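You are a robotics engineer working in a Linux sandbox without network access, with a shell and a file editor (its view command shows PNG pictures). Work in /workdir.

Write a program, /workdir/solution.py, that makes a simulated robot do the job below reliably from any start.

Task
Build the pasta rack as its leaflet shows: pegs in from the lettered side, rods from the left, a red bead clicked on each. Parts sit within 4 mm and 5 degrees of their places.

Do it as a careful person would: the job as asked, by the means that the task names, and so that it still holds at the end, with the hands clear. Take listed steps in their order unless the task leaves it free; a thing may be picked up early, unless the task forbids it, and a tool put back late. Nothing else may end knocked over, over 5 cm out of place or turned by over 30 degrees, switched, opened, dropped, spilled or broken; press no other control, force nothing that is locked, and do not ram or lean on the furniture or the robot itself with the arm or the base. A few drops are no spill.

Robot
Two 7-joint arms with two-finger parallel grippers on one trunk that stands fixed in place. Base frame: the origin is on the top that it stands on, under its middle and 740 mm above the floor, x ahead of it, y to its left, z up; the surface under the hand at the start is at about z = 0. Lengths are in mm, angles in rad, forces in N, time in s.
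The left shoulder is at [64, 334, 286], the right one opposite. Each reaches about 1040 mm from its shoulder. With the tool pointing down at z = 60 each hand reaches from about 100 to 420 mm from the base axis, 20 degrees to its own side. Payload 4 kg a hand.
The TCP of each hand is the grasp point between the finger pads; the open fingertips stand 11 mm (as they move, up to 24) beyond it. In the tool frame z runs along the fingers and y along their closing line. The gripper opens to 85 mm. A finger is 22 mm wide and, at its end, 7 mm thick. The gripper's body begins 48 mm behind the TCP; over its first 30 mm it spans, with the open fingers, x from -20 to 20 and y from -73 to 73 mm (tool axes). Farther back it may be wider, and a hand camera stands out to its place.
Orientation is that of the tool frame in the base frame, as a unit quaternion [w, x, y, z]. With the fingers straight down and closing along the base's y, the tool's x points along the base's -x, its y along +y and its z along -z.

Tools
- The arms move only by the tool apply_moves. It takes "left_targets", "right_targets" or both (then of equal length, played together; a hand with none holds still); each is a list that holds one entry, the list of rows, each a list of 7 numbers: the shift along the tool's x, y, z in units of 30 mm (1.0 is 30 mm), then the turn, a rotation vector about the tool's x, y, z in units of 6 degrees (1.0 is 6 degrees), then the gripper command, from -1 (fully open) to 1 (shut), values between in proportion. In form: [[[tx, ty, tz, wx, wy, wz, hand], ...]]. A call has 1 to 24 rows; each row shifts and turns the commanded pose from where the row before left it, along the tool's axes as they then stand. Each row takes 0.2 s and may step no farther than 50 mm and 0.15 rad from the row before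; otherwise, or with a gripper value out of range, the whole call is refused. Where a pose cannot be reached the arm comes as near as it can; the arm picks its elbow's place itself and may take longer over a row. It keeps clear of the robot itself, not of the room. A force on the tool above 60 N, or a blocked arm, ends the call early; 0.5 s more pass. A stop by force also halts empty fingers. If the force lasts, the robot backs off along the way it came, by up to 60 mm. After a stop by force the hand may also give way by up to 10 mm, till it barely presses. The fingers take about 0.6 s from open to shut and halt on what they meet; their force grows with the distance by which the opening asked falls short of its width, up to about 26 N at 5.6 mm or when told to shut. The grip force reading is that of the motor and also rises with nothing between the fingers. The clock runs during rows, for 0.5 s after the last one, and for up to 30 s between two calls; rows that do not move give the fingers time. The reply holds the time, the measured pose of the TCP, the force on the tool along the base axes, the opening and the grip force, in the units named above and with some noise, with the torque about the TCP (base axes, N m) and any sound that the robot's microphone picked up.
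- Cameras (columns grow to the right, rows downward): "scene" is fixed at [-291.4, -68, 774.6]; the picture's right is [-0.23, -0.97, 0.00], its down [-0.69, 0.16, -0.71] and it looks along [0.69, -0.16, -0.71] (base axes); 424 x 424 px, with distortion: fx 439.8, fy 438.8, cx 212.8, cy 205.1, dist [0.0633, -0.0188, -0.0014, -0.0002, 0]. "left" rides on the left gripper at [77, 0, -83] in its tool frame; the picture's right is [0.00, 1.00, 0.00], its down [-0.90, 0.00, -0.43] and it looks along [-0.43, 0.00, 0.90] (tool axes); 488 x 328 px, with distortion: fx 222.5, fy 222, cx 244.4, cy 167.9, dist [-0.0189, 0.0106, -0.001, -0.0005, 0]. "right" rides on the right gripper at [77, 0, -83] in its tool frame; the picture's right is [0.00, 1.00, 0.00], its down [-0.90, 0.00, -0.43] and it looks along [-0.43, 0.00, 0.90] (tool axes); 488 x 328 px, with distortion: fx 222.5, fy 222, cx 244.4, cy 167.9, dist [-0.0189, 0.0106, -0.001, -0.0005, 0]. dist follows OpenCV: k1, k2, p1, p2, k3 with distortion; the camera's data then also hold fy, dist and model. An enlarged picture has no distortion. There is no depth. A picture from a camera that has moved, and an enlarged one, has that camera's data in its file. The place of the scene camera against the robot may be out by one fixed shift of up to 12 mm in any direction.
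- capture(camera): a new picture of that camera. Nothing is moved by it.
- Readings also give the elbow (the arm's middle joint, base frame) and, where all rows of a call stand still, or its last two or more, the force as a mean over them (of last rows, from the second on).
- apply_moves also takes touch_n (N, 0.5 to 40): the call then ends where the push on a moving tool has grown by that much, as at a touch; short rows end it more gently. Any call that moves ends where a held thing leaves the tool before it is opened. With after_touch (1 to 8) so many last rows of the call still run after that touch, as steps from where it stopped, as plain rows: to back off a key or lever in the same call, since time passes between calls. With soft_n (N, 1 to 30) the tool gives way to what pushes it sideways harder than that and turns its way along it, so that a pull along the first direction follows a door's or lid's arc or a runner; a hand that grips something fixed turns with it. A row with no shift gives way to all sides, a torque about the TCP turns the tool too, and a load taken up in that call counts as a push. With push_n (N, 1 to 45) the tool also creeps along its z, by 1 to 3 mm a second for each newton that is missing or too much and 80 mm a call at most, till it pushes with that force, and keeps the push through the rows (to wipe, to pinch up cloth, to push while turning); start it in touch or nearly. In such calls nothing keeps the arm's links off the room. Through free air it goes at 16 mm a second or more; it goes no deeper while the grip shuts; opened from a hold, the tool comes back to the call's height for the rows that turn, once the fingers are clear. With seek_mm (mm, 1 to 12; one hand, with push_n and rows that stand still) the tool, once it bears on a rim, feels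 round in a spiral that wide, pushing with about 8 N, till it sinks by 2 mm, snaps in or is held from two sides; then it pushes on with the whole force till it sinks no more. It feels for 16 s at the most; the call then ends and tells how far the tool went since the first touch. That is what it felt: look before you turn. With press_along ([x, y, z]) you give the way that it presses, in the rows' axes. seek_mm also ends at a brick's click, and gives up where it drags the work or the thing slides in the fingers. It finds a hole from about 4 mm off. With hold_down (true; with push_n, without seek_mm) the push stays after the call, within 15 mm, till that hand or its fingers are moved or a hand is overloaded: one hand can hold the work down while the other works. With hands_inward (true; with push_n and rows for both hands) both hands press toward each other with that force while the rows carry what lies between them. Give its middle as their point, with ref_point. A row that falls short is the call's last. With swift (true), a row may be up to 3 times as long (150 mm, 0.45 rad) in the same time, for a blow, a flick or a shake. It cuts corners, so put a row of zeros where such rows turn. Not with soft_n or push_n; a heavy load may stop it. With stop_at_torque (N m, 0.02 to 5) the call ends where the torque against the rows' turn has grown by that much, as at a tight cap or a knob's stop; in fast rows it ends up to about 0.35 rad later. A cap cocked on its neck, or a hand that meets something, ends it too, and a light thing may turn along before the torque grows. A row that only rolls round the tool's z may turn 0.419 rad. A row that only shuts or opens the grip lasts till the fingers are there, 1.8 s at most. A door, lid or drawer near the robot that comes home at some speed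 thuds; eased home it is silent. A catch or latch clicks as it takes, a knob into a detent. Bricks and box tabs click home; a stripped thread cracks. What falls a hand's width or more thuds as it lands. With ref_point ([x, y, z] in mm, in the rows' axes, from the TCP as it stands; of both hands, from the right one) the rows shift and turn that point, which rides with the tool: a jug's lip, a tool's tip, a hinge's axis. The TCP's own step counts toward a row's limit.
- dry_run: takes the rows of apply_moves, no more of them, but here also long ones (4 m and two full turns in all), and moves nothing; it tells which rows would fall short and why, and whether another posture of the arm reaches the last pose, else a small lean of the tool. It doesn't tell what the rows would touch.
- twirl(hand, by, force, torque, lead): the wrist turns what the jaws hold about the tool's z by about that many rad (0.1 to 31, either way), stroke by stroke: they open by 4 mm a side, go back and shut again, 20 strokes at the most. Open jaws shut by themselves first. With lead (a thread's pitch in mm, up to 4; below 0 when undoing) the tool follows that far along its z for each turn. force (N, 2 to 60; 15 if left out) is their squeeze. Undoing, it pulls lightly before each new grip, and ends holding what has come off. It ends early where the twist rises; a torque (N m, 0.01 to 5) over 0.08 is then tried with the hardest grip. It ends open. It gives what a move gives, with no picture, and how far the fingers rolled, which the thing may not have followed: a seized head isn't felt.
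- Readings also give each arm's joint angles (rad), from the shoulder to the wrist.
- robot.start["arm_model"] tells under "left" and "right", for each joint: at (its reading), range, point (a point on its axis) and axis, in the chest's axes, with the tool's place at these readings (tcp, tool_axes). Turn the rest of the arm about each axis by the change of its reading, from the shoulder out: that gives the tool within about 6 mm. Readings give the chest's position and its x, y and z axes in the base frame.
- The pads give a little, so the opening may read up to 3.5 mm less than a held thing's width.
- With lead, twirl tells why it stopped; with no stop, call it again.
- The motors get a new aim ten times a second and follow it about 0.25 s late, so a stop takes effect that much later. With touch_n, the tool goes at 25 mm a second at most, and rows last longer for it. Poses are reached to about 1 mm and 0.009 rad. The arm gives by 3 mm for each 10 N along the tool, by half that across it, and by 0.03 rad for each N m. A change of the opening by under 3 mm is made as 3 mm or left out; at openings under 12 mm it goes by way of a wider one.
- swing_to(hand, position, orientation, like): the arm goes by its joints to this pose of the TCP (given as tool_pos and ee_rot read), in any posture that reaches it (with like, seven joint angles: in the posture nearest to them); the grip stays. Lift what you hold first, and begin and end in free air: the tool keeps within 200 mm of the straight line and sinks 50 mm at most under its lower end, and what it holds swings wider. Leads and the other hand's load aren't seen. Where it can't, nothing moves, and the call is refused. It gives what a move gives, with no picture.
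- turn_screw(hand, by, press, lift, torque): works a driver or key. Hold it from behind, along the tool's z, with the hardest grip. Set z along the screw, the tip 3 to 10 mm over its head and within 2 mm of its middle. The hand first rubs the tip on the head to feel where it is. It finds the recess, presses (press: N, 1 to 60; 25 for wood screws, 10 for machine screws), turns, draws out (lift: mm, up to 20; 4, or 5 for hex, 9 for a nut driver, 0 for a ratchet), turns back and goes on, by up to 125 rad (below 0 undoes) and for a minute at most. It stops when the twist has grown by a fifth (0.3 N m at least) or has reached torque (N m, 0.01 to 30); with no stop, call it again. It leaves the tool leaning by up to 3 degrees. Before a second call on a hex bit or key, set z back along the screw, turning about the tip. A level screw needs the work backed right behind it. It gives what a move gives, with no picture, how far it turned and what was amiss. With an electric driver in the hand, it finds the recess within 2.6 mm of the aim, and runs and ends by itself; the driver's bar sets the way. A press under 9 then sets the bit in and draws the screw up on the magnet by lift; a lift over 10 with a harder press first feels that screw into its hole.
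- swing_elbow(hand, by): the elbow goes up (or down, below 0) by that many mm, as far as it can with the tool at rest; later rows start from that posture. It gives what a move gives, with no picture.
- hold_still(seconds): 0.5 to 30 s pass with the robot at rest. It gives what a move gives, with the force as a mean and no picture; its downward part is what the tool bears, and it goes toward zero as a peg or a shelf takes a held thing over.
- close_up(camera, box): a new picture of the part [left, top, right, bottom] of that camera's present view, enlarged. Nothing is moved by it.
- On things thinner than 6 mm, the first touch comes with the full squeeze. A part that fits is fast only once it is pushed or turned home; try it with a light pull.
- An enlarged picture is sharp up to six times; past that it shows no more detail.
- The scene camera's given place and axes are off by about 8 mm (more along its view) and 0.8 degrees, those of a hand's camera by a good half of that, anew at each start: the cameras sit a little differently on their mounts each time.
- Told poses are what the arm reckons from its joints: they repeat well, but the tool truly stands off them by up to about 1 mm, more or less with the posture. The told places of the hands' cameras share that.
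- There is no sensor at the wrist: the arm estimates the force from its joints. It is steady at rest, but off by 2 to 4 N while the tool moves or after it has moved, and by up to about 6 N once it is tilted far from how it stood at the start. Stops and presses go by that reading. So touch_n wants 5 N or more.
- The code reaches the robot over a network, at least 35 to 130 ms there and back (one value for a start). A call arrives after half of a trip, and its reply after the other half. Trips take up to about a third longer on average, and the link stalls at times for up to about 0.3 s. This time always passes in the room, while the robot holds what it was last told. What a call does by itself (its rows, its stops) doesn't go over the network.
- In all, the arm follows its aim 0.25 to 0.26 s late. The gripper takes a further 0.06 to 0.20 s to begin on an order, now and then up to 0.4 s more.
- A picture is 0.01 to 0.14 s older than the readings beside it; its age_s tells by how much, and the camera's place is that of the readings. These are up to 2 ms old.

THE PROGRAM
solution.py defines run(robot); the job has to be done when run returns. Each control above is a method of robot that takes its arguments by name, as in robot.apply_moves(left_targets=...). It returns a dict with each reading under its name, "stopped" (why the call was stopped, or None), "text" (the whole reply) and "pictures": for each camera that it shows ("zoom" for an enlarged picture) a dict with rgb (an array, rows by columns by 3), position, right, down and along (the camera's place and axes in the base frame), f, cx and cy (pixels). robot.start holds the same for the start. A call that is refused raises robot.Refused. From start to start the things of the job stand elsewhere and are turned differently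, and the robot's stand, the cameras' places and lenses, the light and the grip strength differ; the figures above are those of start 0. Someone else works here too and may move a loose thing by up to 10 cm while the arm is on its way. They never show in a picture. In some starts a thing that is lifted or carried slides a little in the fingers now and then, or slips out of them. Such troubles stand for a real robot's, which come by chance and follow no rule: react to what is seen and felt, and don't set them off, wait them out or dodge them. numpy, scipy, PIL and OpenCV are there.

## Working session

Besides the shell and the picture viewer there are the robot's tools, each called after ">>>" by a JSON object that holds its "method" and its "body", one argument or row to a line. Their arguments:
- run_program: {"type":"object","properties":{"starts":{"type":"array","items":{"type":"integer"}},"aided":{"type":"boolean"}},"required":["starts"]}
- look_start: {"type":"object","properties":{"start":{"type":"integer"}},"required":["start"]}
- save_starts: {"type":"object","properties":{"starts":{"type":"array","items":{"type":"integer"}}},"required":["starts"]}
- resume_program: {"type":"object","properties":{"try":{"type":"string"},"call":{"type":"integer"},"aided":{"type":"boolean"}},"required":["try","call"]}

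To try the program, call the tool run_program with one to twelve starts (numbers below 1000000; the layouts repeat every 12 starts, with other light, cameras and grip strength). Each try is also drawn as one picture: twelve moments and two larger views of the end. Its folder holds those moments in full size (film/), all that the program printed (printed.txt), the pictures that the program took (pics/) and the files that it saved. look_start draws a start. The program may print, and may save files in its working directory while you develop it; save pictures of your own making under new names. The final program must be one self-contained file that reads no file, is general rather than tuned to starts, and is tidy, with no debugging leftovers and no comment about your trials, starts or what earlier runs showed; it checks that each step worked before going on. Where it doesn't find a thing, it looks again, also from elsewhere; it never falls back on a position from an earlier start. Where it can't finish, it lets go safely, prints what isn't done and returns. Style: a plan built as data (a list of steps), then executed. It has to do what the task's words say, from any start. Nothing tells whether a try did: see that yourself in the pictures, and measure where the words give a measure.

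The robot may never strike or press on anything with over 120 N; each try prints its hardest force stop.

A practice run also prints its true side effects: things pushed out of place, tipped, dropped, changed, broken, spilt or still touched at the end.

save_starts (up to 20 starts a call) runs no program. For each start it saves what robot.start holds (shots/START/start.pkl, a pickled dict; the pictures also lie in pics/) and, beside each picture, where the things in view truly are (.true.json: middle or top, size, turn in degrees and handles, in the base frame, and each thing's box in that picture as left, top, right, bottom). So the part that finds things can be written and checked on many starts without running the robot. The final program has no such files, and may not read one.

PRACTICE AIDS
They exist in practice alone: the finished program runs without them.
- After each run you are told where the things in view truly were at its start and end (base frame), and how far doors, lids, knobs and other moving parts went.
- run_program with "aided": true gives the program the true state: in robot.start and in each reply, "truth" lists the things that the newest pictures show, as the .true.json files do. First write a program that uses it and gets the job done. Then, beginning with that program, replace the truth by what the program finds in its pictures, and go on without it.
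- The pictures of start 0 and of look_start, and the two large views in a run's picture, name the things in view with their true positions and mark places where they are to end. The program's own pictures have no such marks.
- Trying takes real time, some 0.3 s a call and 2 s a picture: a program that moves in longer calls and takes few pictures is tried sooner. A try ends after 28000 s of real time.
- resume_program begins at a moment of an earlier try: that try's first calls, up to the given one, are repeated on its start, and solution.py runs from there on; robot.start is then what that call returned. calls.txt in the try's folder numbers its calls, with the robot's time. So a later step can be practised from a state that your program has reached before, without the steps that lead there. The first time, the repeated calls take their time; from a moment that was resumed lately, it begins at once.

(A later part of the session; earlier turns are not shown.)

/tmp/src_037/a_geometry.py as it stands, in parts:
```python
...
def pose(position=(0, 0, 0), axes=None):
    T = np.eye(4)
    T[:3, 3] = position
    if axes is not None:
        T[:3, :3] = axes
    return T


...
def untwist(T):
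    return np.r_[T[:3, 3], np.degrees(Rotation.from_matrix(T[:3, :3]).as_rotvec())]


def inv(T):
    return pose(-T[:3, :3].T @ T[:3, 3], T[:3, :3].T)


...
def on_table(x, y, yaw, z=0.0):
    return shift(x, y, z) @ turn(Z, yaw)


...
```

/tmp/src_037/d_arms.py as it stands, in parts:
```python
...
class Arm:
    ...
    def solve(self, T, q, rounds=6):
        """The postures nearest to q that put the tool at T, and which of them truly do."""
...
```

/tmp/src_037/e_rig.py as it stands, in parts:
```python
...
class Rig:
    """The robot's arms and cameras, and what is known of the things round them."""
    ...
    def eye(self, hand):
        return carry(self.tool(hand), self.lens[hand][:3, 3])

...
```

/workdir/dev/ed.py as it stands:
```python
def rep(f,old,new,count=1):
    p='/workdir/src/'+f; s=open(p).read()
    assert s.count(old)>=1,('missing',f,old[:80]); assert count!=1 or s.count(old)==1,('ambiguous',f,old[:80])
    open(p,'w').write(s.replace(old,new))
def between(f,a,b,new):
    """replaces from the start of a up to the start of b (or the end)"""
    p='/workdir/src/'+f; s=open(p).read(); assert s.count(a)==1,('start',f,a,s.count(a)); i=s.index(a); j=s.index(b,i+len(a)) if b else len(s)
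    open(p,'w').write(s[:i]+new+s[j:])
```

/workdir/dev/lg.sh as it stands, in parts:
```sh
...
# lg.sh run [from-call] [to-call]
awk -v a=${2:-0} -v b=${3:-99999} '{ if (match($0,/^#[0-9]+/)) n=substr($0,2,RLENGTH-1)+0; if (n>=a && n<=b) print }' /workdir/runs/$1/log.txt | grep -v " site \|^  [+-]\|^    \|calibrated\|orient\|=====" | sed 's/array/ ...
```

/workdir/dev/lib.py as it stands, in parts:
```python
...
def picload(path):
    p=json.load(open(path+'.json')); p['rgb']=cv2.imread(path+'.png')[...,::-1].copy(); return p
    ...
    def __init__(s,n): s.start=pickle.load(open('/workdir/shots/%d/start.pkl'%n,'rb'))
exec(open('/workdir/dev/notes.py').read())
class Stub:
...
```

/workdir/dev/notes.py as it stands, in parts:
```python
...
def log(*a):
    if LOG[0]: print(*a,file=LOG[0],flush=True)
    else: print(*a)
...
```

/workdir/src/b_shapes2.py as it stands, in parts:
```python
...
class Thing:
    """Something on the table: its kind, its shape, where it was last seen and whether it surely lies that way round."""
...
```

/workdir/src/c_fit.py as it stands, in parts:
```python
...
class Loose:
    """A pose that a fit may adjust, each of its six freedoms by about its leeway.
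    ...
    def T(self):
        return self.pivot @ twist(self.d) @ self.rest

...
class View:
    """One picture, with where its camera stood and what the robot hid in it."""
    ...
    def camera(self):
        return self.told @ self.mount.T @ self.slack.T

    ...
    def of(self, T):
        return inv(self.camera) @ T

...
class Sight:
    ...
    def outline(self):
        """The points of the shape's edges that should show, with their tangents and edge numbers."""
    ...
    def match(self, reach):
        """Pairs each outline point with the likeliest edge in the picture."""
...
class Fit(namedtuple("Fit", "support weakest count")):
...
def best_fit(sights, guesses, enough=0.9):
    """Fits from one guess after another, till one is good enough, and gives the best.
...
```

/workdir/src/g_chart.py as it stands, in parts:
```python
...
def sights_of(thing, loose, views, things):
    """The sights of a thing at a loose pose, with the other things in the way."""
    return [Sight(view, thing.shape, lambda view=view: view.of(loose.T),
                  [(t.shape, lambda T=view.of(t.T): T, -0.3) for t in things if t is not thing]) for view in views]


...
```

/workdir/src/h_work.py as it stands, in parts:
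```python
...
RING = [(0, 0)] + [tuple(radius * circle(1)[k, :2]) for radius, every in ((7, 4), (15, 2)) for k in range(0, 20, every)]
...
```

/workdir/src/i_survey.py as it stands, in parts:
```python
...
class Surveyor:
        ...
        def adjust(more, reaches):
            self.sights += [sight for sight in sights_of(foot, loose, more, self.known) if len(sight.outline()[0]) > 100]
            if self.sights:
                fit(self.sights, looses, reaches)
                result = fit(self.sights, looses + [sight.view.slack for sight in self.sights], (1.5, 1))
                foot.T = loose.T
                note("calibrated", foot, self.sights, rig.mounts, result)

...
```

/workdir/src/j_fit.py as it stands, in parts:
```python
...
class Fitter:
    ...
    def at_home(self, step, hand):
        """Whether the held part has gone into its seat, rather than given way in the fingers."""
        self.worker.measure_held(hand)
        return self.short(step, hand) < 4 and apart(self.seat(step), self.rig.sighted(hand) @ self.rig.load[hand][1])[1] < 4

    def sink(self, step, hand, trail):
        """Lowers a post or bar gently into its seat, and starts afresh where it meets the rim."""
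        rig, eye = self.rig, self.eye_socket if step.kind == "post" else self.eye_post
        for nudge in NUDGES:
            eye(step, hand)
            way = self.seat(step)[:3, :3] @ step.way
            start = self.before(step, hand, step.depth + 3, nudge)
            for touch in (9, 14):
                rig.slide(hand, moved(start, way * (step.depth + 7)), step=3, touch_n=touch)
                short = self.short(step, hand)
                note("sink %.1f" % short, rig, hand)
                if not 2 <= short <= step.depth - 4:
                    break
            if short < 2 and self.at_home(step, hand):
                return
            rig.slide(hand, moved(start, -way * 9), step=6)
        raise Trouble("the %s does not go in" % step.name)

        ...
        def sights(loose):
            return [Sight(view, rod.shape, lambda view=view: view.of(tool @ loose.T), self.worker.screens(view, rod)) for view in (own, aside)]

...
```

```bash
cd /workdir; cat > /tmp/e2.py <<'EOF'
import sys; sys.path.insert(0,'/workdir/dev')
from ed import *
rep('j_fit.py','''        """Whether the held part has gone into its seat, rather than given way in the fingers."""''','''        """Whether a held bar has gone onto its post, rather than given way in the fingers."""''')
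rep('j_fit.py','if short < 2 and self.at_home(step, hand):','if short < 2 and (step.kind == "post" or self.at_home(step, hand)):')
EOF
python /tmp/e2.py; for s in 33 28; do echo "=== $s"; grep -v " site \|^    " runs/038_start$s/log.txt | sed 's/array//g; s/np.float64//g; s/  */ /g' | cut -c1-120 | awk '/STEP foot/{c++} c<3' | grep -v orient | head -50; done
```

```text
=== 33
======== cpu 1
#0 STEP look at the table survey 0.0
#29 astray left [-0.85 -0.02 -0.21 1.63 0. 1.53 -1.72] -> [-0.59 -0.02 0.04 1.64 0. 1.53 -1.73] [305.6 509.3 381.8] [305
 + leaflet mid [600.4 201.1 132.5] yaw -96.5 mark 1.34 score 0.51 sup 0.48 0.37
 + foot mid [259.7 178. 27. ] yaw 13.5 mark 1.41 score 0.86 sup 0.60 0.50
calibrated [264.7 173.11 -0.12 -0.05 0.14 13.49] sup 0.78 0.12 r52 l88 l86 r56 l90 l88 l76 l92 r77
calibrated [264.87 172.83 -0.14 -0.08 0.14 13.5 ] sup 0.81 0.13 r50 l88 l87 r56 l90 l87 l77 l92 r77 l94
calibrated [264.97 172.89 -0.15 -0.08 0.08 13.62] sup 0.82 0.37 r63 l88 l87 r55 l90 l88 l76 l92 r75 l93 l90
calibrated [264.97 172.96 -0.17 -0.09 0.1 13.6 ] sup 0.77 0.10 r50 l88 l87 r56 l92 l88 l76 l92 r77 l93 l90 r38
calibrated [264.98 172.77 -0.21 -0.13 0.06 13.62] sup 0.73 0.15 r62 l88 l87 r53 l90 l88 l77 l92 r78 l93 l90 r37 r35
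calibrated [265.03 172.82 -0.17 -0.13 0.05 13.63] sup 0.68 0.12 r64 l88 l87 r53 l90 l88 l76 l92 r77 l93 l90 r39 r35 r15
calibrated [265. 172.82 -0.15 -0.13 0.05 13.63] sup 0.63 0.07 r64 l88 l87 r54 l90 l89 l76 l92 r77 l93 l91 r38 r35 r14 r1
 + leaflet mid [606.2 185.1 132.5] yaw -96.5 mark 1.60 score 0.56 sup 0.75 0.54
 + rod mid [209.7 532.4 18.5] yaw -107.6 mark 1.56 score 0.76 sup 0.82 0.76
 + rod mid [341.2 490.1 18.5] yaw -107.7 mark 1.55 score 0.80 sup 0.80 0.70
 + rod mid [253.6 518.5 18.5] yaw -107.4 mark 1.54 score 0.75 sup 0.82 0.76
 + rod mid [297.5 504. 18.5] yaw -107.6 mark 1.53 score 0.81 sup 0.77 0.67
 + rod mid [165.6 546.5 18.5] yaw -107.9 mark 1.51 score 0.77 sup 0.78 0.71
 + rest mid [255.4 518.6 7. ] yaw 72.3 mark 1.50 score 0.72 sup 0.71 0.65
 + bar mid [ 333.3 -169. 21.5] yaw 172.3 mark 1.32 score 0.89 sup 0.43 0.42
 + post mid [434. -71.3 9. ] yaw 79.1 mark 1.32 score 0.88 sup 0.44 0.44
 - post mid [ 580.5 -205.4 9. ] yaw 117.0 mark 1.25 score 0.77 sup 0.52 0.44
 - bar mid [ 117. -105.6 21.5] yaw -179.9 mark 1.04 score 0.62 sup 0.43 0.40
 - post mid [ 567.7 -186.5 9. ] yaw 117.2 mark 1.14 score 0.75 sup 0.37 0.40
 - bar mid [ 113.6 -101.9 21.5] yaw 172.2 mark 0.93 score 0.62 sup 0.30 0.33
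 - bar mid [ 125.9 -115.7 21.5] yaw 174.9 mark 1.00 score 0.63 sup 0.49 0.24
 - post mid [ 574.6 -188.4 15. ] yaw 117.3 mark 0.95 score 0.69 sup 0.41 0.30
 - bead mid [ 18.5 -13.3 10.5] yaw 0.0 mark 1.16 score 0.72 sup 0.45 0.43
 - bead mid [42.2 -6.5 11. ] yaw -7.1 mark 1.00 score 0.64 sup 0.43 0.44
 - bead mid [ 533. -102.7 10.5] yaw -0.0 mark 0.86 score 0.50 sup 0.38 0.35
 - bead mid [ 616.8 -271.4 10.5] yaw 0.0 mark 0.86 score 0.48 sup 0.38 0.36
 - bead mid [ 18.5 -13.3 10.5] yaw 0.0 mark 1.16 score 0.72 sup 0.45 0.43
 - bead mid [42.2 -6.5 11. ] yaw -7.1 mark 1.00 score 0.64 sup 0.43 0.44
 - peg mid [124.3 -37.3 8. ] yaw -89.1 mark 0.97 score 0.40 sup 0.48 0.47
 - peg mid [ 617.1 -270.5 8. ] yaw 117.4 mark 0.95 score 0.50 sup 0.35 0.33
 - peg mid [ 18. -21.3 8. ] yaw 66.7 mark 0.98 score 0.47 sup 0.45 0.37
 - peg mid [ 608.8 -253.2 8. ] yaw -64.3 mark 0.87 score 0.54 sup 0.29 0.17
 - peg mid [ 18. -21.3 8. ] yaw 66.7 mark 0.98 score 0.47 sup 0.45 0.37
 - bar mid [ 127.5 -114.7 21.5] yaw 174.2 mark 1.03 score 0.63 sup 0.46 0.34
 - post mid [ 107.8 -113.9 9. ] yaw 86.6 mark 0.87 score 0.56 sup 0.35 0.26
 - bead mid [20.8 -9.3 10.5] yaw 0.0 mark 1.15 score 0.73 sup 0.44 0.40
 - peg mid [ 18.1 -21. 8. ] yaw 70.3 mark 0.97 score 0.50 sup 0.39 0.34
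======== cpu 199
#164 STEP foot stand 422.4
#164 TROUBLE not all parts are to be found
 - bar mid [-27. 660.3 21.5] yaw -0.4 mark 1.21 score 0.93 sup 0.29 0.27
 - post mid [134.1 876.9 9. ] yaw -0.0 mark 0.93 score 0.28 sup 0.64 0.65
 - post mid [ 109. -117.5 9. ] yaw 84.9 mark 0.92 score 0.40 sup 0.55 0.50
 - bar mid [-28.8 193.2 21.5] yaw -0.2 mark 0.90 score 0.69 sup 0.21 0.21
 - bar mid [123.7 -93.5 21.5] yaw 175.0 mark 1.08 score 0.57 sup 0.55 0.48
=== 28
======== cpu 1
#0 STEP look at the table survey 0.0
 + leaflet mid [586.4 219.3 132.5] yaw -84.5 mark 1.39 score 0.41 sup 0.57 0.59
 + foot mid [291.8 177.1 27. ] yaw 16.6 mark 1.26 score 0.75 sup 0.54 0.47
calibrated [291.94 176.84 -0.03 -0.02 -0.01 16.41] sup 0.78 0.37 r68 l89 l96 r91 l70 l61
calibrated [292.06 176.24 -0.06 -0.03 -0.03 16.51] sup 0.76 0.30 r67 l89 l97 r91 l64 l61 l63
calibrated [291.44 176.21 -0.02 -0.04 -0.06 16.46] sup 0.67 0.07 r67 l89 l97 r91 l63 l61 l63 l29
calibrated [291.53 176.36 -0.12 -0.04 -0.05 16.47] sup 0.60 0.06 r68 l89 l97 r91 l63 l62 l63 l29 l14
calibrated [291.4 176.52 -0.12 -0.04 -0.07 16.45] sup 0.54 0.06 r68 l89 l96 r91 l63 l62 l62 l28 l14 l22
calibrated [287.94 180.06 -0.25 -0.02 -0.02 15.92] sup 0.63 0.15 r73 l88 l60 r92 l69 l54 l60 l43 l91 l43 r43
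calibrated [287.14 180.09 -0.24 -0.05 0.01 16.07] sup 0.64 0.09 r72 l88 l89 r92 l73 l54 l66 l42 l91 l40 r41 r61
calibrated [286.95 180.05 -0.34 -0.02 -0. 16.17] sup 0.67 0.10 r72 l88 l94 r92 l59 l58 l64 l43 l91 l41 r36 r60 r84
calibrated [286.74 180.06 -0.38 -0.02 -0.01 16.22] sup 0.64 0.10 r73 l88 l93 r92 l35 l82 l65 l41 l91 l41 r36 r60 r85 r21
 + leaflet mid [578.2 221.6 132.5] yaw -86.1 mark 1.49 score 0.33 sup 0.79 0.73
 + rod mid [352.8 518.7 18.5] yaw -80.7 mark 1.33 score 0.70 sup 0.68 0.59
 + rod mid [308.1 511.8 18.5] yaw -81.0 mark 1.33 score 0.67 sup 0.73 0.59
 + rod mid [262.6 504.6 18.5] yaw -81.0 mark 1.32 score 0.66 sup 0.72 0.59
 + rod mid [216.1 497.7 18.5] yaw -81.0 mark 1.28 score 0.57 sup 0.75 0.67
 - rod mid [170. 490.5 18.5] yaw -81.1 mark 1.24 score 0.60 sup 0.68 0.60
 - rod mid [167.3 493.9 18.5] yaw -80.8 mark 1.12 score 0.53 sup 0.58 0.59
 - rod mid [172.4 492.8 18.5] yaw -81.1 mark 1.14 score 0.56 sup 0.55 0.61
 + rest mid [263.7 506. 7. ] yaw 98.8 mark 1.32 score 0.71 sup 0.57 0.45
 + post mid [ 535.2 -210.4 9. ] yaw 101.0 mark 1.66 score 0.85 sup 0.86 0.76
 + post mid [ 449.2 -213. 9. ] yaw 89.9 mark 1.55 score 0.89 sup 0.69 0.64
 + bar mid [ 396.1 -107.6 21.5] yaw 0.8 mark 1.33 score 0.73 sup 0.67 0.54
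 - bar mid [ 315.1 -155. 21.5] yaw 174.8 mark 1.16 score 0.58 sup 0.64 0.52
 - bar mid [ 315.5 -153.4 21.5] yaw 175.1 mark 1.19 score 0.57 sup 0.61 0.64
 - bar mid [ 306. -152.6 21.5] yaw 175.0 mark 0.91 score 0.59 sup 0.33 0.31
 + bead mid [176.9 -2.1 10.5] yaw 0.0 mark 1.65 score 0.91 sup 0.74 0.74
 + bead mid [127.9 -44.4 10.5] yaw 0.0 mark 1.40 score 0.84 sup 0.59 0.53
 + bead mid [ 168.7 -283.5 10.5] yaw 0.0 mark 1.34 score 0.81 sup 0.59 0.48
 + bead mid [ 170.2 -148.8 10.5] yaw 0.0 mark 1.27 score 0.88 sup 0.39 0.41
 - bead mid [231.9 -43.1 10.5] yaw 0.0 mark 1.12 score 0.68 sup 0.38 0.51
 - bead mid [238. -48. 10.5] yaw 0.0 mark 1.21 score 0.70 sup 0.39 0.62
 - bead mid [233.2 -40. 10.5] yaw -0.0 mark 1.14 score 0.66 sup 0.49 0.47
 - peg mid [ 311.4 -302.9 8. ] yaw 3.3 mark 1.05 score 0.39 sup 0.50 0.61
 - peg mid [306.6 -84.7 8. ] yaw -108.4 mark 0.86 score 0.48 sup 0.26 0.29
 - peg mid [306.8 -85.6 8. ] yaw -105.5 mark 0.87 score 0.48 sup 0.30 0.28
 - bar mid [ 309.8 -153.3 21.5] yaw 171.6 mark 0.97 score 0.64 sup 0.36 0.30
 - bar mid [ 310.8 -153.2 21.5] yaw 174.9 mark 1.14 score 0.66 sup 0.50 0.47
 - bar mid [ 310.8 -153.2 21.5] yaw 174.9 mark 1.17 score 0.68 sup 0.50 0.47
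 - peg mid [ 325.5 -140.5 8. ] yaw -95.1 mark 0.95 score 0.28 sup 0.57 0.56
 - peg mid [ 308.8 -293. 8. ] yaw 3.7 mark 0.92 score 0.23 sup 0.57 0.61
 - peg mid [ 266.3 -364.3 8. ] yaw 7.1 mark 1.10 score 0.39 sup 0.59 0.62
 - peg mid [ 319.7 -218.6 8. ] yaw 78.7 mark 1.00 score 0.35 sup 0.59 0.50
 - peg mid [ 266.6 -362.9 8. ] yaw 9.7 mark 1.15 score 0.48 sup 0.55 0.58
 - peg mid [ 311.7 -300.9 8. ] yaw 4.1 mark 1.04 score 0.32 sup 0.64 0.60
======== cpu 190
#195 STEP foot stand 515.4
#195 TROUBLE not all parts are to be found
```

```bash
cd /workdir; for s in 33 28; do echo "=== $s"; grep -A2 "^calibrated" runs/038_start$s/log.txt | grep -v "^--" | sed 's/  */ /g' | cut -c1-140 | awk 'NR<=3 || NR%9==1 || NR%9==2 || NR%9==0' | head -12; done; echo; for r in runs/03[78]_start*; do echo -n "$(basename $r) "; awk '/STEP foot/{exit} /^calibrated/{c=$0; n++} /^    left/{l=$0} /^    right/{r=$0} END{split(c,a,"sup"); print n, "sup" a[2]; }' $r/log.txt | cut -c1-90;  awk '/STEP foot/{exit} /^    left/{l=$0} /^    right/{r=$0} END{split(l,a,"]"); split(r,b,"]"); print "      ",a[1], b[1] }' $r/log.txt | sed 's/  */ /g'; done
```

```text
=== 33
calibrated [264.7 173.11 -0.12 -0.05 0.14 13.49] sup 0.78 0.12 r52 l88 l86 r56 l90 l88 l76 l92 r77
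 left [-2.29 6.96 1.71 0.04 0.28 -0.2 ] [0.97 1.05 0.56 0.13 0.11 0.06]
 right [-15.54 2.29 -4.82 0.84 0.97 -0.1 ] [1.67 1.73 0.78 0.2 0.13 0.09]
 right [-15.41 0.41 -5.09 0.68 0.97 -0.15] [1.62 1.62 0.75 0.19 0.13 0.08]
calibrated [264.97 172.96 -0.17 -0.09 0.1 13.6 ] sup 0.77 0.10 r50 l88 l87 r56 l92 l88 l76 l92 r77 l93 l90 r38
 left [-2.56 6.35 1.71 -0.06 0.31 -0.2 ] [0.49 0.49 0.33 0.07 0.07 0.05]
 right [-13.48 0.43 -4.95 0.69 0.82 -0.18] [0.72 0.85 0.46 0.12 0.09 0.06]
calibrated [265. 172.82 -0.15 -0.13 0.05 13.63] sup 0.63 0.07 r64 l88 l87 r54 l90 l89 l76 l92 r77 l93 l91 r38 r35 r14 r13
 left [-2.62 6.36 1.71 -0.06 0.32 -0.22] [0.49 0.48 0.32 0.07 0.07 0.05]
=== 28
calibrated [291.94 176.84 -0.03 -0.02 -0.01 16.41] sup 0.78 0.37 r68 l89 l96 r91 l70 l61
 left [-1.76 5.27 -3.5 0.59 0.17 0.25] [1.59 1.66 0.85 0.19 0.19 0.1 ]
 right [-5.1 8.83 -9.52 0.13 -0.88 0.23] [2.11 2.85 2.15 0.25 0.26 0.26]
 right [ -5.45 8.79 -10.12 0.11 -0.92 0.15] [2.05 2.76 2.13 0.25 0.26 0.24]
calibrated [291.53 176.36 -0.12 -0.04 -0.05 16.47] sup 0.60 0.06 r68 l89 l97 r91 l63 l62 l63 l29 l14
 left [-3.92 4.52 -4.33 0.51 0.36 0.31] [0.75 0.68 0.43 0.1 0.11 0.09]
 right [-4.15 3.35 -5.66 0.33 -0.43 0.73] [1.11 1.25 0.58 0.18 0.13 0.09]
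calibrated [287.14 180.09 -0.24 -0.05 0.01 16.07] sup 0.64 0.09 r72 l88 l89 r92 l73 l54 l66 l42 l91 l40 r41 r61
 left [ 0.15 1.18 -7.05 0.69 -0.02 0.63] [0.67 0.59 0.37 0.08 0.1 0.07]
 right [-1.56 5.91 -9.81 0.41 -0.83 0.26] [0.73 0.73 0.44 0.12 0.1 0.08]
calibrated [362.52 180.44 -0. -0. -0. -99.66] sup 0.89 0.60 r73 l89 l93 r92 l73 l82 l99 l91 l90 l97 r81 r94 r83 r83
 left [ 3.14 -1.28 -7.94 0.69 -0.05 0.74] [0.52 0.48 0.31 0.07 0.08 0.06]

037_start12 9 sup 0.89 0.37 r72 l83 l97 r90 r95 r74 r96 r90 r94 r82 l85 l83 l94 l91
 left [ 0.83 4.26 -0.09 0.06 0.28 0.24 right [-0.45 -0.64 5.5 -0.04 0.06 -0.42
037_start13 9 sup 0.89 0.08 r96 l94 l84 r86 l80 l96 l92 l96 l98 l86 r93 r51 r82 r97
 left [ 0.11 -3.29 -3.95 -0.24 0.36 0.24 right [ 3.31 1.18 -7.87 -0.24 -0.4 -0.21
037_start14 9 sup 0.90 0.61 l73 r83 l90 r94 l97 l94 l96 l96 r92 r94 r92 r80
 left [-2.94 4.94 -9.46 0.17 0.26 -0.03 right [ 0.56 2.66 -0.54 -0.01 0.08 -0.36
037_start15 9 sup 0.85 0.06 r76 l89 l90 r89 l99 l92 r94 l75 l92 l87 l93 l95 r82 r33 r84 r81
 left [ 3.3 0.51 -2.68 0.18 -0.22 -0.04 right [ 2.23 7.1 6. 0.09 -0.28 -0.06
037_start16 8 sup 0.86 0.37 r71 l97 l92 r91 l81 l52 l91 l93 l83 l93 r95 r80 r95 r79
 left [ 1.16 0.02 -1.27 -0.29 0.09 -0.13 right [1.52 5.06 2.32 0.41 0.17 0.06
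037_start17 9 sup 0.91 0.63 r98 l96 l88 l89 l80 l90 l84 l91 l96 l85 l83 r92 r96 r90 r98
 left [-0.3 3.33 -0.03 0.07 0.07 -0.49 right [ 1.23 -0.31 0.42 0.19 -0.19 0.35
037_start18 9 sup 0.85 0.29 l81 r75 l75 l87 r93 r90 l90 l86 l96 l96 r98 r49 r88 r75
 left [-1.21 -2.56 12.11 0.39 0.39 0.64 right [-1.23 5.12 14.71 0.11 0.05 0.74
037_start19 9 sup 0.90 0.44 r87 l87 l81 r93 l77 l96 l85 l96 l96 l92 l86 r95 r91 r83 r80
 left [ 4.07 -0.35 7.76 -0.04 0.16 -0.05 right [ 0.49 1.24 -3.82 0.45 -0.46 -0.2 
037_start20 8 sup 0.87 0.53 r93 l64 l94 l90 l84 r88 l99 l70 l79 l98 l97 l93 r70 r93 r93 r85
 left [-1.91 2.42 -1.8 -0.3 -0.06 0.24 right [-1.23 -0.08 3.9 -0.11 0.01 -0.11
037_start21 8 sup 0.89 0.58 r71 l95 l93 r93 l91 l84 l93 l96 l82 l95 r94 r78 r92 r84
 left [ 3.57 -1.17 4.69 -0. 0.1 0.29 right [-0.78 4.5 0.56 0.34 -0.36 0.51
037_start22 9 sup 0.82 0.26 r93 l95 l84 r86 l71 l67 r87 l94 l85 l93 l73 r98 r42 r98 r86
 left [ 2.26 -3.99 -1.34 0.25 0.09 -0.23 right [-0.17 1.58 -5.78 0.24 -0.37 -0.35
037_start23 9 sup 0.86 0.63 r84 r96 l73 l83 l84 l84 l84 l97 l97 l83 r89 r96 r77 r86
 left [-0.92 -0.01 -7.95 -0.24 -0.07 0.33 right [-4.69 -1.06 6.27 -0.17 0.08 -0.07
038_start24 8 sup 0.93 0.66 r99 l95 r94 l100 r94 l86 r96 r88 r96 l82 l99 l93 l91
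 left [ 2.94 -5.31 -9.66 0.38 0.14 -0.01 right [ 3.5 -1.95 2.6 -0.09 -0.1 -0.49
038_start25 9 sup 0.91 0.58 r93 l71 l97 r91 l88 l94 l82 r97 l96 l95 l89 l90 r93 r97 r97 r90
 left [ 2.04 -3.36 8.34 0.08 -0.22 0.32 right [-0.1 1.29 -3.16 -0.39 -0.29 0.08
038_start26 9 sup 0.90 0.59 l82 r86 l93 r94 l80 l98 l95 l82 r95 r89 r89 r86
 left [-2.11 3.16 -0.56 0.4 0.49 0.19 right [ 1.85 1.86 -9.56 -0.18 0.4 -0.1 
038_start27 9 sup 0.83 0.19 r56 l90 l93 r88 l100 l74 l88 l80 l97 l90 l93 l97 r92 r59 r57 r51
 left [ 8.99 5.72 -7.5 0.01 -0.34 0.03 right [ 3.57 -0.69 5.33 -0.4 -0.07 0.09
038_start28 9 sup 0.64 0.10 r73 l88 l93 r92 l35 l82 l65 l41 l91 l41 r36 r60 r85 r21
 left [-0.36 1.25 -6.74 0.75 0.19 0.52 right [-1.56 5.91 -9.81 0.41 -0.83 0.26
038_start29 9 sup 0.79 0.12 r68 l96 l96 l75 l79 l91 l96 l94 l97 r94 r60 r29 r51
 left [ 5.97 1.22 -4.89 -0.28 0.11 -0.12 right [-2.65 -2.39 0.81 0.02 -0.19 0.33
038_start30 9 sup 0.87 0.59 l85 l77 r73 l97 l92 l83 l74 r79 l94 l91 l90 l70 r95 r94 r95 r89
 left [ 1.82 4.23 -8.9 0.22 -0.05 0.13 right [ 1.27 -1.18 1.74 0.03 0.65 -0.34
038_start31 7 sup 0.88 0.61 r78 l81 l76 l76 r71 l91 l91 l90 l97 l96 l97 r97 r96 r84
 left [-1.52 -2.39 -2.81 0.08 0.12 -0.38 right [-1.51 -2.97 -0.9 0.07 0.31 0.28
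038_start32 9 sup 0.86 0.01 l10 l77 r91 l96 r80 l77 l83 l93 l92 l77 r97 r95 r76 r90
 left [-0.48 4.1 7.33 0.15 0.17 -0.27 right [ 0.29 -2.75 6.3 0.31 -0.11 0.21
038_start33 7 sup 0.63 0.07 r64 l88 l87 r54 l90 l89 l76 l92 r77 l93 l91 r38 r35 r14 r13
 left [-2.62 6.36 1.71 -0.06 0.32 -0.22 right [-13.48 0.59 -5. 0.7 0.82 -0.18
038_start34 9 sup 0.87 0.56 r89 l94 r82 r87 l66 r75 l94 l93 l80 l88 r95 r90 r79 r97
 left [ 1.29 3.48 0.51 -0.03 -0.07 -0.04 right [ 2.62 5.85 3.56 -0.03 -0.3 -0.27
038_start35 9 sup 0.92 0.67 r96 r95 l93 r96 l74 r96 l98 l89 l97 l96 r88 r95 r98 r94
 left [-4.35 -8.41 3.27 0.39 0.06 -0.27 right [ 0.91 1.67 2.83 0.02 0.07 -0.62
```

```bash
cd /workdir; ls runs/038_start33/pics | head -60 | tr '\n' ' '; echo; cat runs/038_start33/pics/$(ls runs/038_start33/pics | grep zoom.json | head -1); echo; grep -n "capture\|close_up" runs/038_start33/calls.txt | head -30 | cut -c1-110; ls runs/038_start33/ck | head -3
```

```text
000_left.json 000_left.png 000_right.json 000_right.png 000_scene.json 000_scene.png 010_left.json 010_left.png 014_right.json 014_right.png 017_left.json 017_left.png 027_right.json 027_right.png 032_left.json 032_left.png 035_right.json 035_right.png 040_left.json 040_left.png 044_left.json 044_left.png 048_left.json 048_left.png 053_right.json 053_right.png 057_zoom.json 057_zoom.png 064_zoom.json 064_zoom.png 069_zoom.json 069_zoom.png 075_zoom.json 075_zoom.png 079_zoom.json 079_zoom.png 087_zoom.json 087_zoom.png 094_zoom.json 094_zoom.png 1004_zoom.json 1004_zoom.png 100_zoom.json 100_zoom.png 104_zoom.json 104_zoom.png 111_zoom.json 111_zoom.png 121_zoom.json 121_zoom.png 126_zoom.json 126_zoom.png 130_zoom.json 130_zoom.png 136_zoom.json 136_zoom.png 139_zoom.json 139_zoom.png 143_zoom.json 143_zoom.png 
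{"position": [334.6, 301.7, 265.8], "right": [0.9202, 0.1726, -0.3513], "down": [0.3532, -0.7533, 0.5548], "along": [-0.1688, -0.6346, -0.7541], "f": 322.3, "cx": 208.9, "cy": 244.7, "age_s": 0.04}
8:8 19.2 s capture
11:11 23.3 s capture
14:14 26.6 s capture
21:21 43.8 s capture
25:25 49.7 s capture
28:28 53.3 s capture
32:32 60.9 s capture
35:35 65.5 s capture
38:38 69.6 s capture
42:42 76.0 s capture
45:45 96.2 s close_up
50:50 107.2 s close_up
54:54 115.9 s close_up
59:59 128.1 s close_up
62:62 133.9 s close_up
68:68 148.3 s close_up
74:74 190.2 s close_up
79:79 199.5 s close_up
82:82 204.2 s close_up
89:89 213.6 s close_up
98:98 224.7 s close_up
102:102 229.7 s close_up
106:106 235.1 s close_up
111:111 259.8 s close_up
114:114 263.6 s close_up
117:117 290.1 s close_up
120:120 293.1 s close_up
123:123 308.4 s close_up
128:128 317.4 s close_up
132:132 329.7 s close_up
0000.pkl
0164.pkl
0312.pkl
```

```bash
cd /workdir; cat > /tmp/e3.py <<'EOF'
import sys; sys.path.insert(0,'/workdir/dev')
from ed import *
between('c_fit.py','def fit(sights, looses','def best_fit','''def adjust(sights, looses, reach):
    """Adjusts the loose poses till the outlines' points lie on the edges that they were paired with, within about reach.

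    Tells what share of the edges was met: in all, and among those that bear on the worst freedom.
    """
    free = [(loose, k) for loose in looses for k in range(6) if loose.leeway[k] > 0]
    leeway, now = np.array([(loose.leeway[k], loose.d[k]) for loose, k in free]).T
    scale = np.concatenate([np.full(len(s.points), s.scale) for s in sights])
    trust = np.concatenate([s.trust for s in sights])
    noise = 1.5 + 0.6 * scale
    errors = np.concatenate([s.errors() for s in sights])
    slopes = np.zeros((len(errors), len(free)))
    for column, (loose, k) in enumerate(free):
        loose.d[k] += 0.01
        slopes[:, column] = (np.concatenate([s.errors() for s in sights]) - errors) / 0.01
        loose.d[k] -= 0.01
    slopes[np.abs(slopes) > 1e3] = 0
    step = np.zeros(len(free))
    for share, pull in ((1.0, 0.1), (0.6, 0.1), (0.4, 0.1), (0.3, 0.1), (0.25, 0.1), (0.25, 1.0)):
        width = np.maximum(share * reach * scale, 0.6 + 0.1 * scale)
        weight = trust / noise ** 2 / (1 + ((errors + slopes @ step) / width) ** 2) ** 2
        hessian = slopes.T @ (slopes * weight[:, None]) + np.diag(pull / leeway ** 2)
        step = -np.linalg.solve(hessian, slopes.T @ (weight * errors) + pull * now / leeway ** 2)
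    for (loose, k), change, doubt in zip(free, step, np.sqrt(np.diag(np.linalg.inv(hessian)))):
        loose.d[k] += change
        loose.doubt[k] = doubt
    met = np.minimum(2 * trust, 1) / (1 + ((errors + slopes @ step) / (0.8 + 0.6 * scale)) ** 4)
    slopes, blind = slopes / noise[:, None], np.eye(len(free)) / 1.5 ** 2
    shares = np.linalg.eigvals(np.linalg.solve(slopes.T @ slopes + blind, slopes.T @ (slopes * met[:, None]) + blind))
    return Fit(met.sum() / max(len(met), 1), shares.real.min(), len(met))


def fit(sights, looses, reaches=(6, 4, 2.5, 1.5, 1, 0.7)):
    """Pairs outlines with edges and adjusts the loose poses, in turn and ever more narrowly."""
    for reach in reaches:
        for sight in sights:
            sight.match(reach)
        result = adjust(sights, looses, reach)
    return result


''')
EOF
python /tmp/e3.py; cat > dev/cal.py <<'EOF'
exec(open('/workdir/dev/lib.py').read())
import re,os
def dataset(run):
    d='/workdir/runs/'+run; L=open(d+'/log.txt').read().split('STEP foot')[0].splitlines()
    rig=Rig(Stub(pickle.load(open(d+'/start.pkl','rb'))))
    f=[l for l in L if re.match(r'  . foot mid',l)][0]; m=np.array(f.split('[')[1].split(']')[0].split(),float); yaw=float(f.split('yaw')[1].split()[0])
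    l=[l for l in L if re.match(r'  . leaflet mid',l)][0]; lm=np.array(l.split('[')[1].split(']')[0].split(),float); lyaw=float(l.split('yaw')[1].split()[0])
    foot=Thing('foot',on_table(m[0],m[1],yaw)); rig.things=[Thing('leaflet',on_table(lm[0],lm[1],lyaw)),foot]
    cal=[l.split('sup')[1].split()[2:] for l in L if l.startswith('calibrated')]
    pics=sorted((int(os.path.basename(p).split('_')[0]),p[:-4]) for p in glob.glob(d+'/pics/*.png') if 'scene' not in p)
    first=[];close=[]
    def view(p,h): return View(picload(p),rig.mounts[h],h,rig.lens[h],85.)
    k=0
    while 'zoom' not in pics[k][1] and len(first)<18:
        first.append((pics[k][1],view(pics[k][1],pics[k][1].split('_')[-1]))); k+=1
    rest=pics[k:]
    for a,b,(n,p) in zip(cal,cal[1:],rest):
        if len(b)>len(a): close.append(view(p,{'l':'left','r':'right'}[b[-1][0]] if 'zoom' in p else p.split('_')[-1]))
    return rig,foot,[v for _,v in first],close
def shares(sights): return ' '.join('%s%d'%(s.view.hand[0],100*np.mean((np.abs(s.errors())<1.2)*(s.trust>.3))) for s in sights)
EOF
cat > /tmp/t11.py <<'EOF'
exec(open('/workdir/dev/cal.py').read())
def lock_on(view,foot,loose,known):
    pivot=pose(foot.middle,view.camera[:3,:3])
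    guesses=[(0,Loose(foot.T,(15,15,15,1,1,1),pivot,(x,y,0,0,0,0))) for x,y in RING]
    own,result=best_fit(lambda l: sights_of(foot,l,[view],known),guesses,0.8)
    s,=sights_of(foot,own,[view],known); s.match(1.5); s.place=lambda: view.of(loose.T)
    return s,result,own
for run in sys.argv[1:]:
    rig,foot,first,close=dataset(run); t=time.time()
    loose=Loose(foot.T,(15,15,0.3,0.1,0.1,4)); looses=[loose,*rig.mounts.values()]; sights=[]; txt=[]
    for more in [first]+[[v] for v in close]:
        for v in more:
            if len(sights_of(foot,loose,[v],rig.things)[0].outline()[0])>100:
                s,r,own=lock_on(v,foot,loose,rig.things); txt.append('%s%d/%d:%.0f'%(v.hand[0],100*r.support,100*r.weakest,np.linalg.norm(own.d[:2])))
                if r.good: sights.append(s)
        for reach in (40,15,5): adjust(sights,looses,reach)
        foot.T=loose.T
    r=fit(sights,looses+[s.view.slack for s in sights],(1.5,1))
    print(run,'%.0fs'%(time.time()-t),' '.join(txt)); print('   ',untwist(foot.T)[[0,1,5]],'sup %.2f %.2f'%r[:2],shares(sights)); print('   ',*[m.d for m in rig.mounts.values()],flush=True)
EOF
export OMP_NUM_THREADS=1; python /tmp/t11.py 038_start33 038_start28 038_start29 038_start27 037_start15 037_start22
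```

```text
038_start33 3s l91/73:5 r95/81:23 l87/74:2 r91/81:19 l85/72:5 l88/79:1 l77/50:8 l86/66:5 r95/92:11 l93/84:1 l91/72:1 r85/75:1 r97/92:3 r89/81:1 r86/77:0
    [265.57 172.29  13.69] sup 0.89 0.58 l87 r94 l88 r92 l90 l87 l77 l92 r89 l94 l89 r80 r98 r90 r82
    [-2.83  6.31  1.81 -0.1   0.36 -0.27] [ 6.56 -6.12  5.36  0.27 -0.12 -0.39]
038_start28 3s l88/73:2 r94/89:13 l91/81:2 r92/86:16 l73/58:13 l80/68:11 l98/94:0 l91/84:0 l93/80:0 l95/87:2 r85/75:3 r94/71:3 r84/75:3 r87/78:2
    [283.92 182.76  15.95] sup 0.89 0.60 l89 r72 l93 r92 l72 l82 l99 l91 l90 l96 r82 r94 r83 r83
    [ 3.15 -1.29 -7.94  0.69 -0.05  0.74] [-0.47  1.83 -9.14  0.49 -0.58  0.54]
038_start29 3s l94/87:8 r95/82:15 l88/68:4 l84/71:2 l81/57:9 l92/85:1 l96/85:0 l92/82:1 l94/91:0 r95/88:9 r96/92:4 r97/95:1 r96/90:3
    [283.7  450.56   2.52] sup 0.92 0.61 l96 r97 l87 l74 l81 l89 l96 l91 l97 r95 r97 r99 r96
    [ 6.18  1.28 -5.14 -0.24  0.08 -0.17] [ 0.4  -3.32  1.16 -0.2  -1.04  0.02]
038_start27 5s l88/77:10 r97/96:22 l78/50:5 r83/73:4 l33/6:4 l48/16:4 l85/73:4 l80/64:3 l95/88:0 l92/86:1 l93/86:0 l96/89:2 r93/76:2 r85/70:5 r77/62:5 r81/67:3
    [283.88 206.95  18.95] sup 0.87 0.55 l88 r56 l92 r87 l88 l80 l93 l90 l92 l97 r92 r82 r71 r78
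    [ 9.07  5.74 -7.41  0.02 -0.35  0.03] [ 2.77  0.1   4.09 -0.28 -0.03  0.09]
037_start15 3s l88/69:1 r98/92:12 l89/79:2 r89/73:5 l98/94:3 l91/75:1 r85/64:9 l77/67:0 l93/81:1 l90/81:1 l93/86:0 l92/84:1 r89/80:3 r93/79:4 r88/81:1 r84/72:1
    [285.59 206.85  18.88] sup 0.89 0.64 l89 r77 l90 r89 l99 l92 r94 l73 l90 l88 l92 l95 r83 r93 r85 r81
    [ 3.37  0.7  -2.77  0.21 -0.23 -0.05] [ 2.39  8.45  5.98  0.2  -0.29 -0.09]
037_start22 4s l96/71:1 r93/87:11 l83/56:1 r88/71:8 l61/43:7 l69/59:2 r85/77:9 l94/79:1 l92/74:2 l96/91:1 l80/68:0 r97/94:5 r92/80:3 r98/94:1 r86/73:1
    [280.97  57.72  86.16] sup 0.85 0.37 l95 r94 l85 r85 l63 l67 r86 l90 l87 l92 l72 r98 r89 r98 r86
    [ 2.37 -3.59 -1.3   0.32  0.07 -0.23] [-0.26  0.69 -6.4   0.19 -0.37 -0.35]
```

```bash
cd /workdir; cat > /tmp/t12.py <<'EOF'
exec(open('/workdir/dev/cal.py').read())
TR=[(345,-319),(321,212),(175,62),(286,207),(282,182),(284,451),(206,55),(258,317),(244,258),(265,173),(283,58),(299,212)]
def lock_on(view,foot,loose,known):
    pivot=pose(foot.middle,view.camera[:3,:3])
    guesses=[(0,Loose(foot.T,(15,15,15,1,1,1),pivot,(x,y,0,0,0,0))) for x,y in RING]
    own,result=best_fit(lambda l: sights_of(foot,l,[view],known),guesses,0.8)
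    s,=sights_of(foot,own,[view],known); s.match(1.5); s.place=lambda: view.of(loose.T)
    return s,result,own
E={}
for n in map(int,sys.argv[1:]):
    run='%s_start%d'%('037' if n<24 else '038',n)
    rig,foot,first,close=dataset(run); t=time.time()
    loose=Loose(foot.T,(15,15,0.3,0.1,0.1,4)); looses=[loose,*rig.mounts.values()]; sights=[]
    for more in [first]+[[v] for v in close]:
        for v in more:
            if len(sights_of(foot,loose,[v],rig.things)[0].outline()[0])>100:
                s,r,own=lock_on(v,foot,loose,rig.things)
                if r.good: sights.append(s)
        for reach in (40,15,5): adjust(sights,looses,reach)
        foot.T=loose.T
    out=[]
    for name,sl in (('none',None),('.3/.06',(.3,.06)),('.5/.12',(.5,.12)),('.5/.25',(.5,.25)),('1/.06',(1,.06))):
        if sl:
            for s in sights: s.view.slack=Loose(np.eye(4),[sl[0]]*3+[sl[1]]*3,(s.view.told@s.view.mount.T*0+inv(s.view.lens)) )
            for reach in (8,4,2): r=adjust(sights,looses+[s.view.slack for s in sights],reach)
        e=loose.T[:2,3]-TR[n%12]; out.append('%5.1f %5.1f'%tuple(e)); E.setdefault(name,[]).append(e)
        if name=='.5/.12': sd=np.array([s.view.slack.d for s in sights]); extra=' rms %s doubt %s'%(np.sqrt((sd**2).mean(0)),np.max([m.doubt for m in rig.mounts.values()],0))
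    print(n,' | '.join(out),extra,flush=True)
for k,v in E.items(): print(k,np.sqrt((np.array(v)**2).mean(0)),np.mean(v,0))
EOF
export OMP_NUM_THREADS=1; python /tmp/t12.py $(seq 12 23) > /tmp/a.txt & python /tmp/t12.py $(seq 24 35) > /tmp/b.txt; wait; cat /tmp/a.txt /tmp/b.txt
```

```text
12  -0.5   0.0 |  -0.6   0.1 |  -0.6   0.1 |  -0.6  -0.1 |  -0.4   0.4  rms [0.32 0.33 0.37 0.1  0.1  0.07] doubt [0.69 0.63 0.42 0.1  0.1  0.1 ]
13  -0.9   0.8 |  -0.9   0.5 |  -1.0   0.5 |  -1.0   0.5 |  -1.0   0.5  rms [0.37 0.19 0.26 0.08 0.09 0.02] doubt [0.7  0.69 0.41 0.11 0.1  0.09]
14   0.3  -0.5 |   0.2  -0.5 |   0.2  -0.5 |   0.2  -0.4 |   0.3  -0.6  rms [0.18 0.23 0.42 0.05 0.05 0.04] doubt [0.71 0.67 0.41 0.11 0.11 0.11]
15  -0.4  -0.2 |  -0.6  -0.2 |  -0.6  -0.3 |  -0.5  -0.3 |  -0.6  -0.2  rms [0.26 0.24 0.15 0.07 0.07 0.04] doubt [0.63 0.66 0.4  0.1  0.09 0.08]
16  -0.6   0.7 |  -0.7   0.7 |  -0.6   0.6 |  -0.4   0.6 |  -0.7   0.5  rms [0.15 0.14 0.19 0.05 0.07 0.08] doubt [0.65 0.63 0.42 0.1  0.1  0.09]
17   0.4   0.2 |   0.4   0.3 |   0.3   0.3 |   0.3   0.2 |   0.4   0.3  rms [0.27 0.16 0.11 0.06 0.06 0.03] doubt [0.78 0.67 0.41 0.11 0.12 0.09]
18   0.2   0.1 |   0.2   0.0 |   0.2  -0.0 |   0.3  -0.2 |   0.2   0.1  rms [0.24 0.28 0.14 0.07 0.06 0.04] doubt [0.61 0.62 0.4  0.1  0.09 0.09]
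19  -0.6   0.2 |  -0.7   0.3 |  -0.6   0.3 |  -0.6   0.1 |  -0.7   0.4  rms [0.25 0.28 0.21 0.07 0.07 0.04] doubt [0.54 0.55 0.4  0.1  0.09 0.09]
20   0.6  -0.6 |   0.5  -0.7 |   0.5  -0.8 |   0.7  -1.0 |   0.4  -0.8  rms [0.17 0.21 0.21 0.05 0.04 0.05] doubt [0.62 0.61 0.45 0.1  0.1  0.09]
21   1.0  -0.2 |   1.2  -0.2 |   1.3  -0.2 |   1.3  -0.2 |   1.2  -0.2  rms [0.25 0.27 0.16 0.05 0.05 0.05] doubt [0.69 0.7  0.42 0.11 0.1  0.09]
22  -2.0  -0.3 |  -1.5  -0.3 |  -1.4  -0.2 |  -1.1  -0.1 |  -1.5  -0.2  rms [0.33 0.35 0.22 0.1  0.08 0.03] doubt [0.65 0.65 0.42 0.11 0.1  0.08]
23   0.3   0.5 |   0.4   0.5 |   0.4   0.4 |   0.4   0.2 |   0.4   0.4  rms [0.19 0.2  0.09 0.06 0.06 0.03] doubt [0.68 0.7  0.41 0.11 0.1  0.09]
none [0.8  0.44] [-0.18  0.08]
.3/.06 [0.75 0.41] [-0.17  0.04]
.5/.12 [0.74 0.41] [-0.15  0.01]
.5/.25 [0.71 0.41] [-0.09 -0.06]
1/.06 [0.75 0.42] [-0.17  0.05]
24   0.3   0.0 |   0.3   0.1 |   0.3   0.2 |   0.3   0.3 |   0.4   0.2  rms [0.13 0.1  0.15 0.03 0.04 0.03] doubt [0.7  0.64 0.41 0.1  0.1  0.09]
25  -0.5   0.2 |  -0.5   0.3 |  -0.5   0.3 |  -0.5   0.1 |  -0.5   0.3  rms [0.2  0.24 0.19 0.07 0.05 0.04] doubt [0.73 0.66 0.42 0.11 0.1  0.08]
26   0.1  -0.0 |   0.0   0.0 |   0.0   0.1 |   0.0   0.2 |   0.0   0.1  rms [0.13 0.19 0.3  0.05 0.04 0.04] doubt [0.7  0.68 0.4  0.11 0.11 0.11]
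27  -2.1  -0.1 |  -1.8  -0.4 |  -1.7  -0.5 |  -1.6  -0.7 |  -1.7  -0.4  rms [0.37 0.35 0.17 0.1  0.1  0.03] doubt [0.71 0.66 0.41 0.1  0.1  0.1 ]
28   1.9   0.8 |   1.8   0.7 |   1.7   0.7 |   1.5   0.6 |   1.8   0.7  rms [0.25 0.25 0.25 0.07 0.07 0.05] doubt [0.71 0.71 0.41 0.11 0.1  0.09]
29  -0.3  -0.4 |  -0.1  -0.3 |  -0.1  -0.3 |   0.0  -0.4 |  -0.1  -0.2  rms [0.2  0.27 0.21 0.08 0.08 0.03] doubt [0.78 0.69 0.42 0.11 0.12 0.1 ]
30  -0.3   0.2 |  -0.4   0.2 |  -0.4   0.2 |  -0.2   0.1 |  -0.3   0.4  rms [0.16 0.11 0.21 0.05 0.06 0.05] doubt [0.65 0.63 0.39 0.11 0.1  0.08]
31   0.6   0.3 |   0.6   0.2 |   0.6   0.2 |   0.7   0.0 |   0.6   0.4  rms [0.19 0.24 0.1  0.03 0.04 0.04] doubt [0.57 0.59 0.42 0.1  0.1  0.09]
32  -0.5   0.4 |  -0.1   0.4 |   0.0   0.4 |   0.2   0.3 |  -0.1   0.5  rms [0.43 0.28 0.26 0.08 0.11 0.04] doubt [0.57 0.58 0.41 0.1  0.09 0.09]
33   0.6  -0.7 |   0.5  -0.7 |   0.5  -0.7 |   0.6  -0.7 |   0.5  -0.7  rms [0.3  0.17 0.07 0.04 0.05 0.06] doubt [0.61 0.65 0.4  0.1  0.09 0.08]
34  -1.2  -0.4 |  -1.4  -0.4 |  -1.3  -0.3 |  -1.2  -0.2 |  -1.5  -0.5  rms [0.29 0.22 0.16 0.07 0.06 0.05] doubt [0.66 0.67 0.42 0.11 0.11 0.1 ]
35  -0.2  -0.2 |  -0.1  -0.0 |  -0.1  -0.0 |  -0.1  -0.1 |  -0.1  -0.0  rms [0.14 0.25 0.13 0.05 0.06 0.03] doubt [0.71 0.64 0.41 0.1  0.11 0.1 ]
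none [0.96 0.39] [-0.13  0.01]
.3/.06 [0.89 0.38] [-0.1   0.01]
.5/.12 [0.85 0.4 ] [-0.09  0.02]
.5/.25 [0.79 0.38] [-0.03 -0.03]
1/.06 [0.88 0.42] [-0.09  0.06]
```

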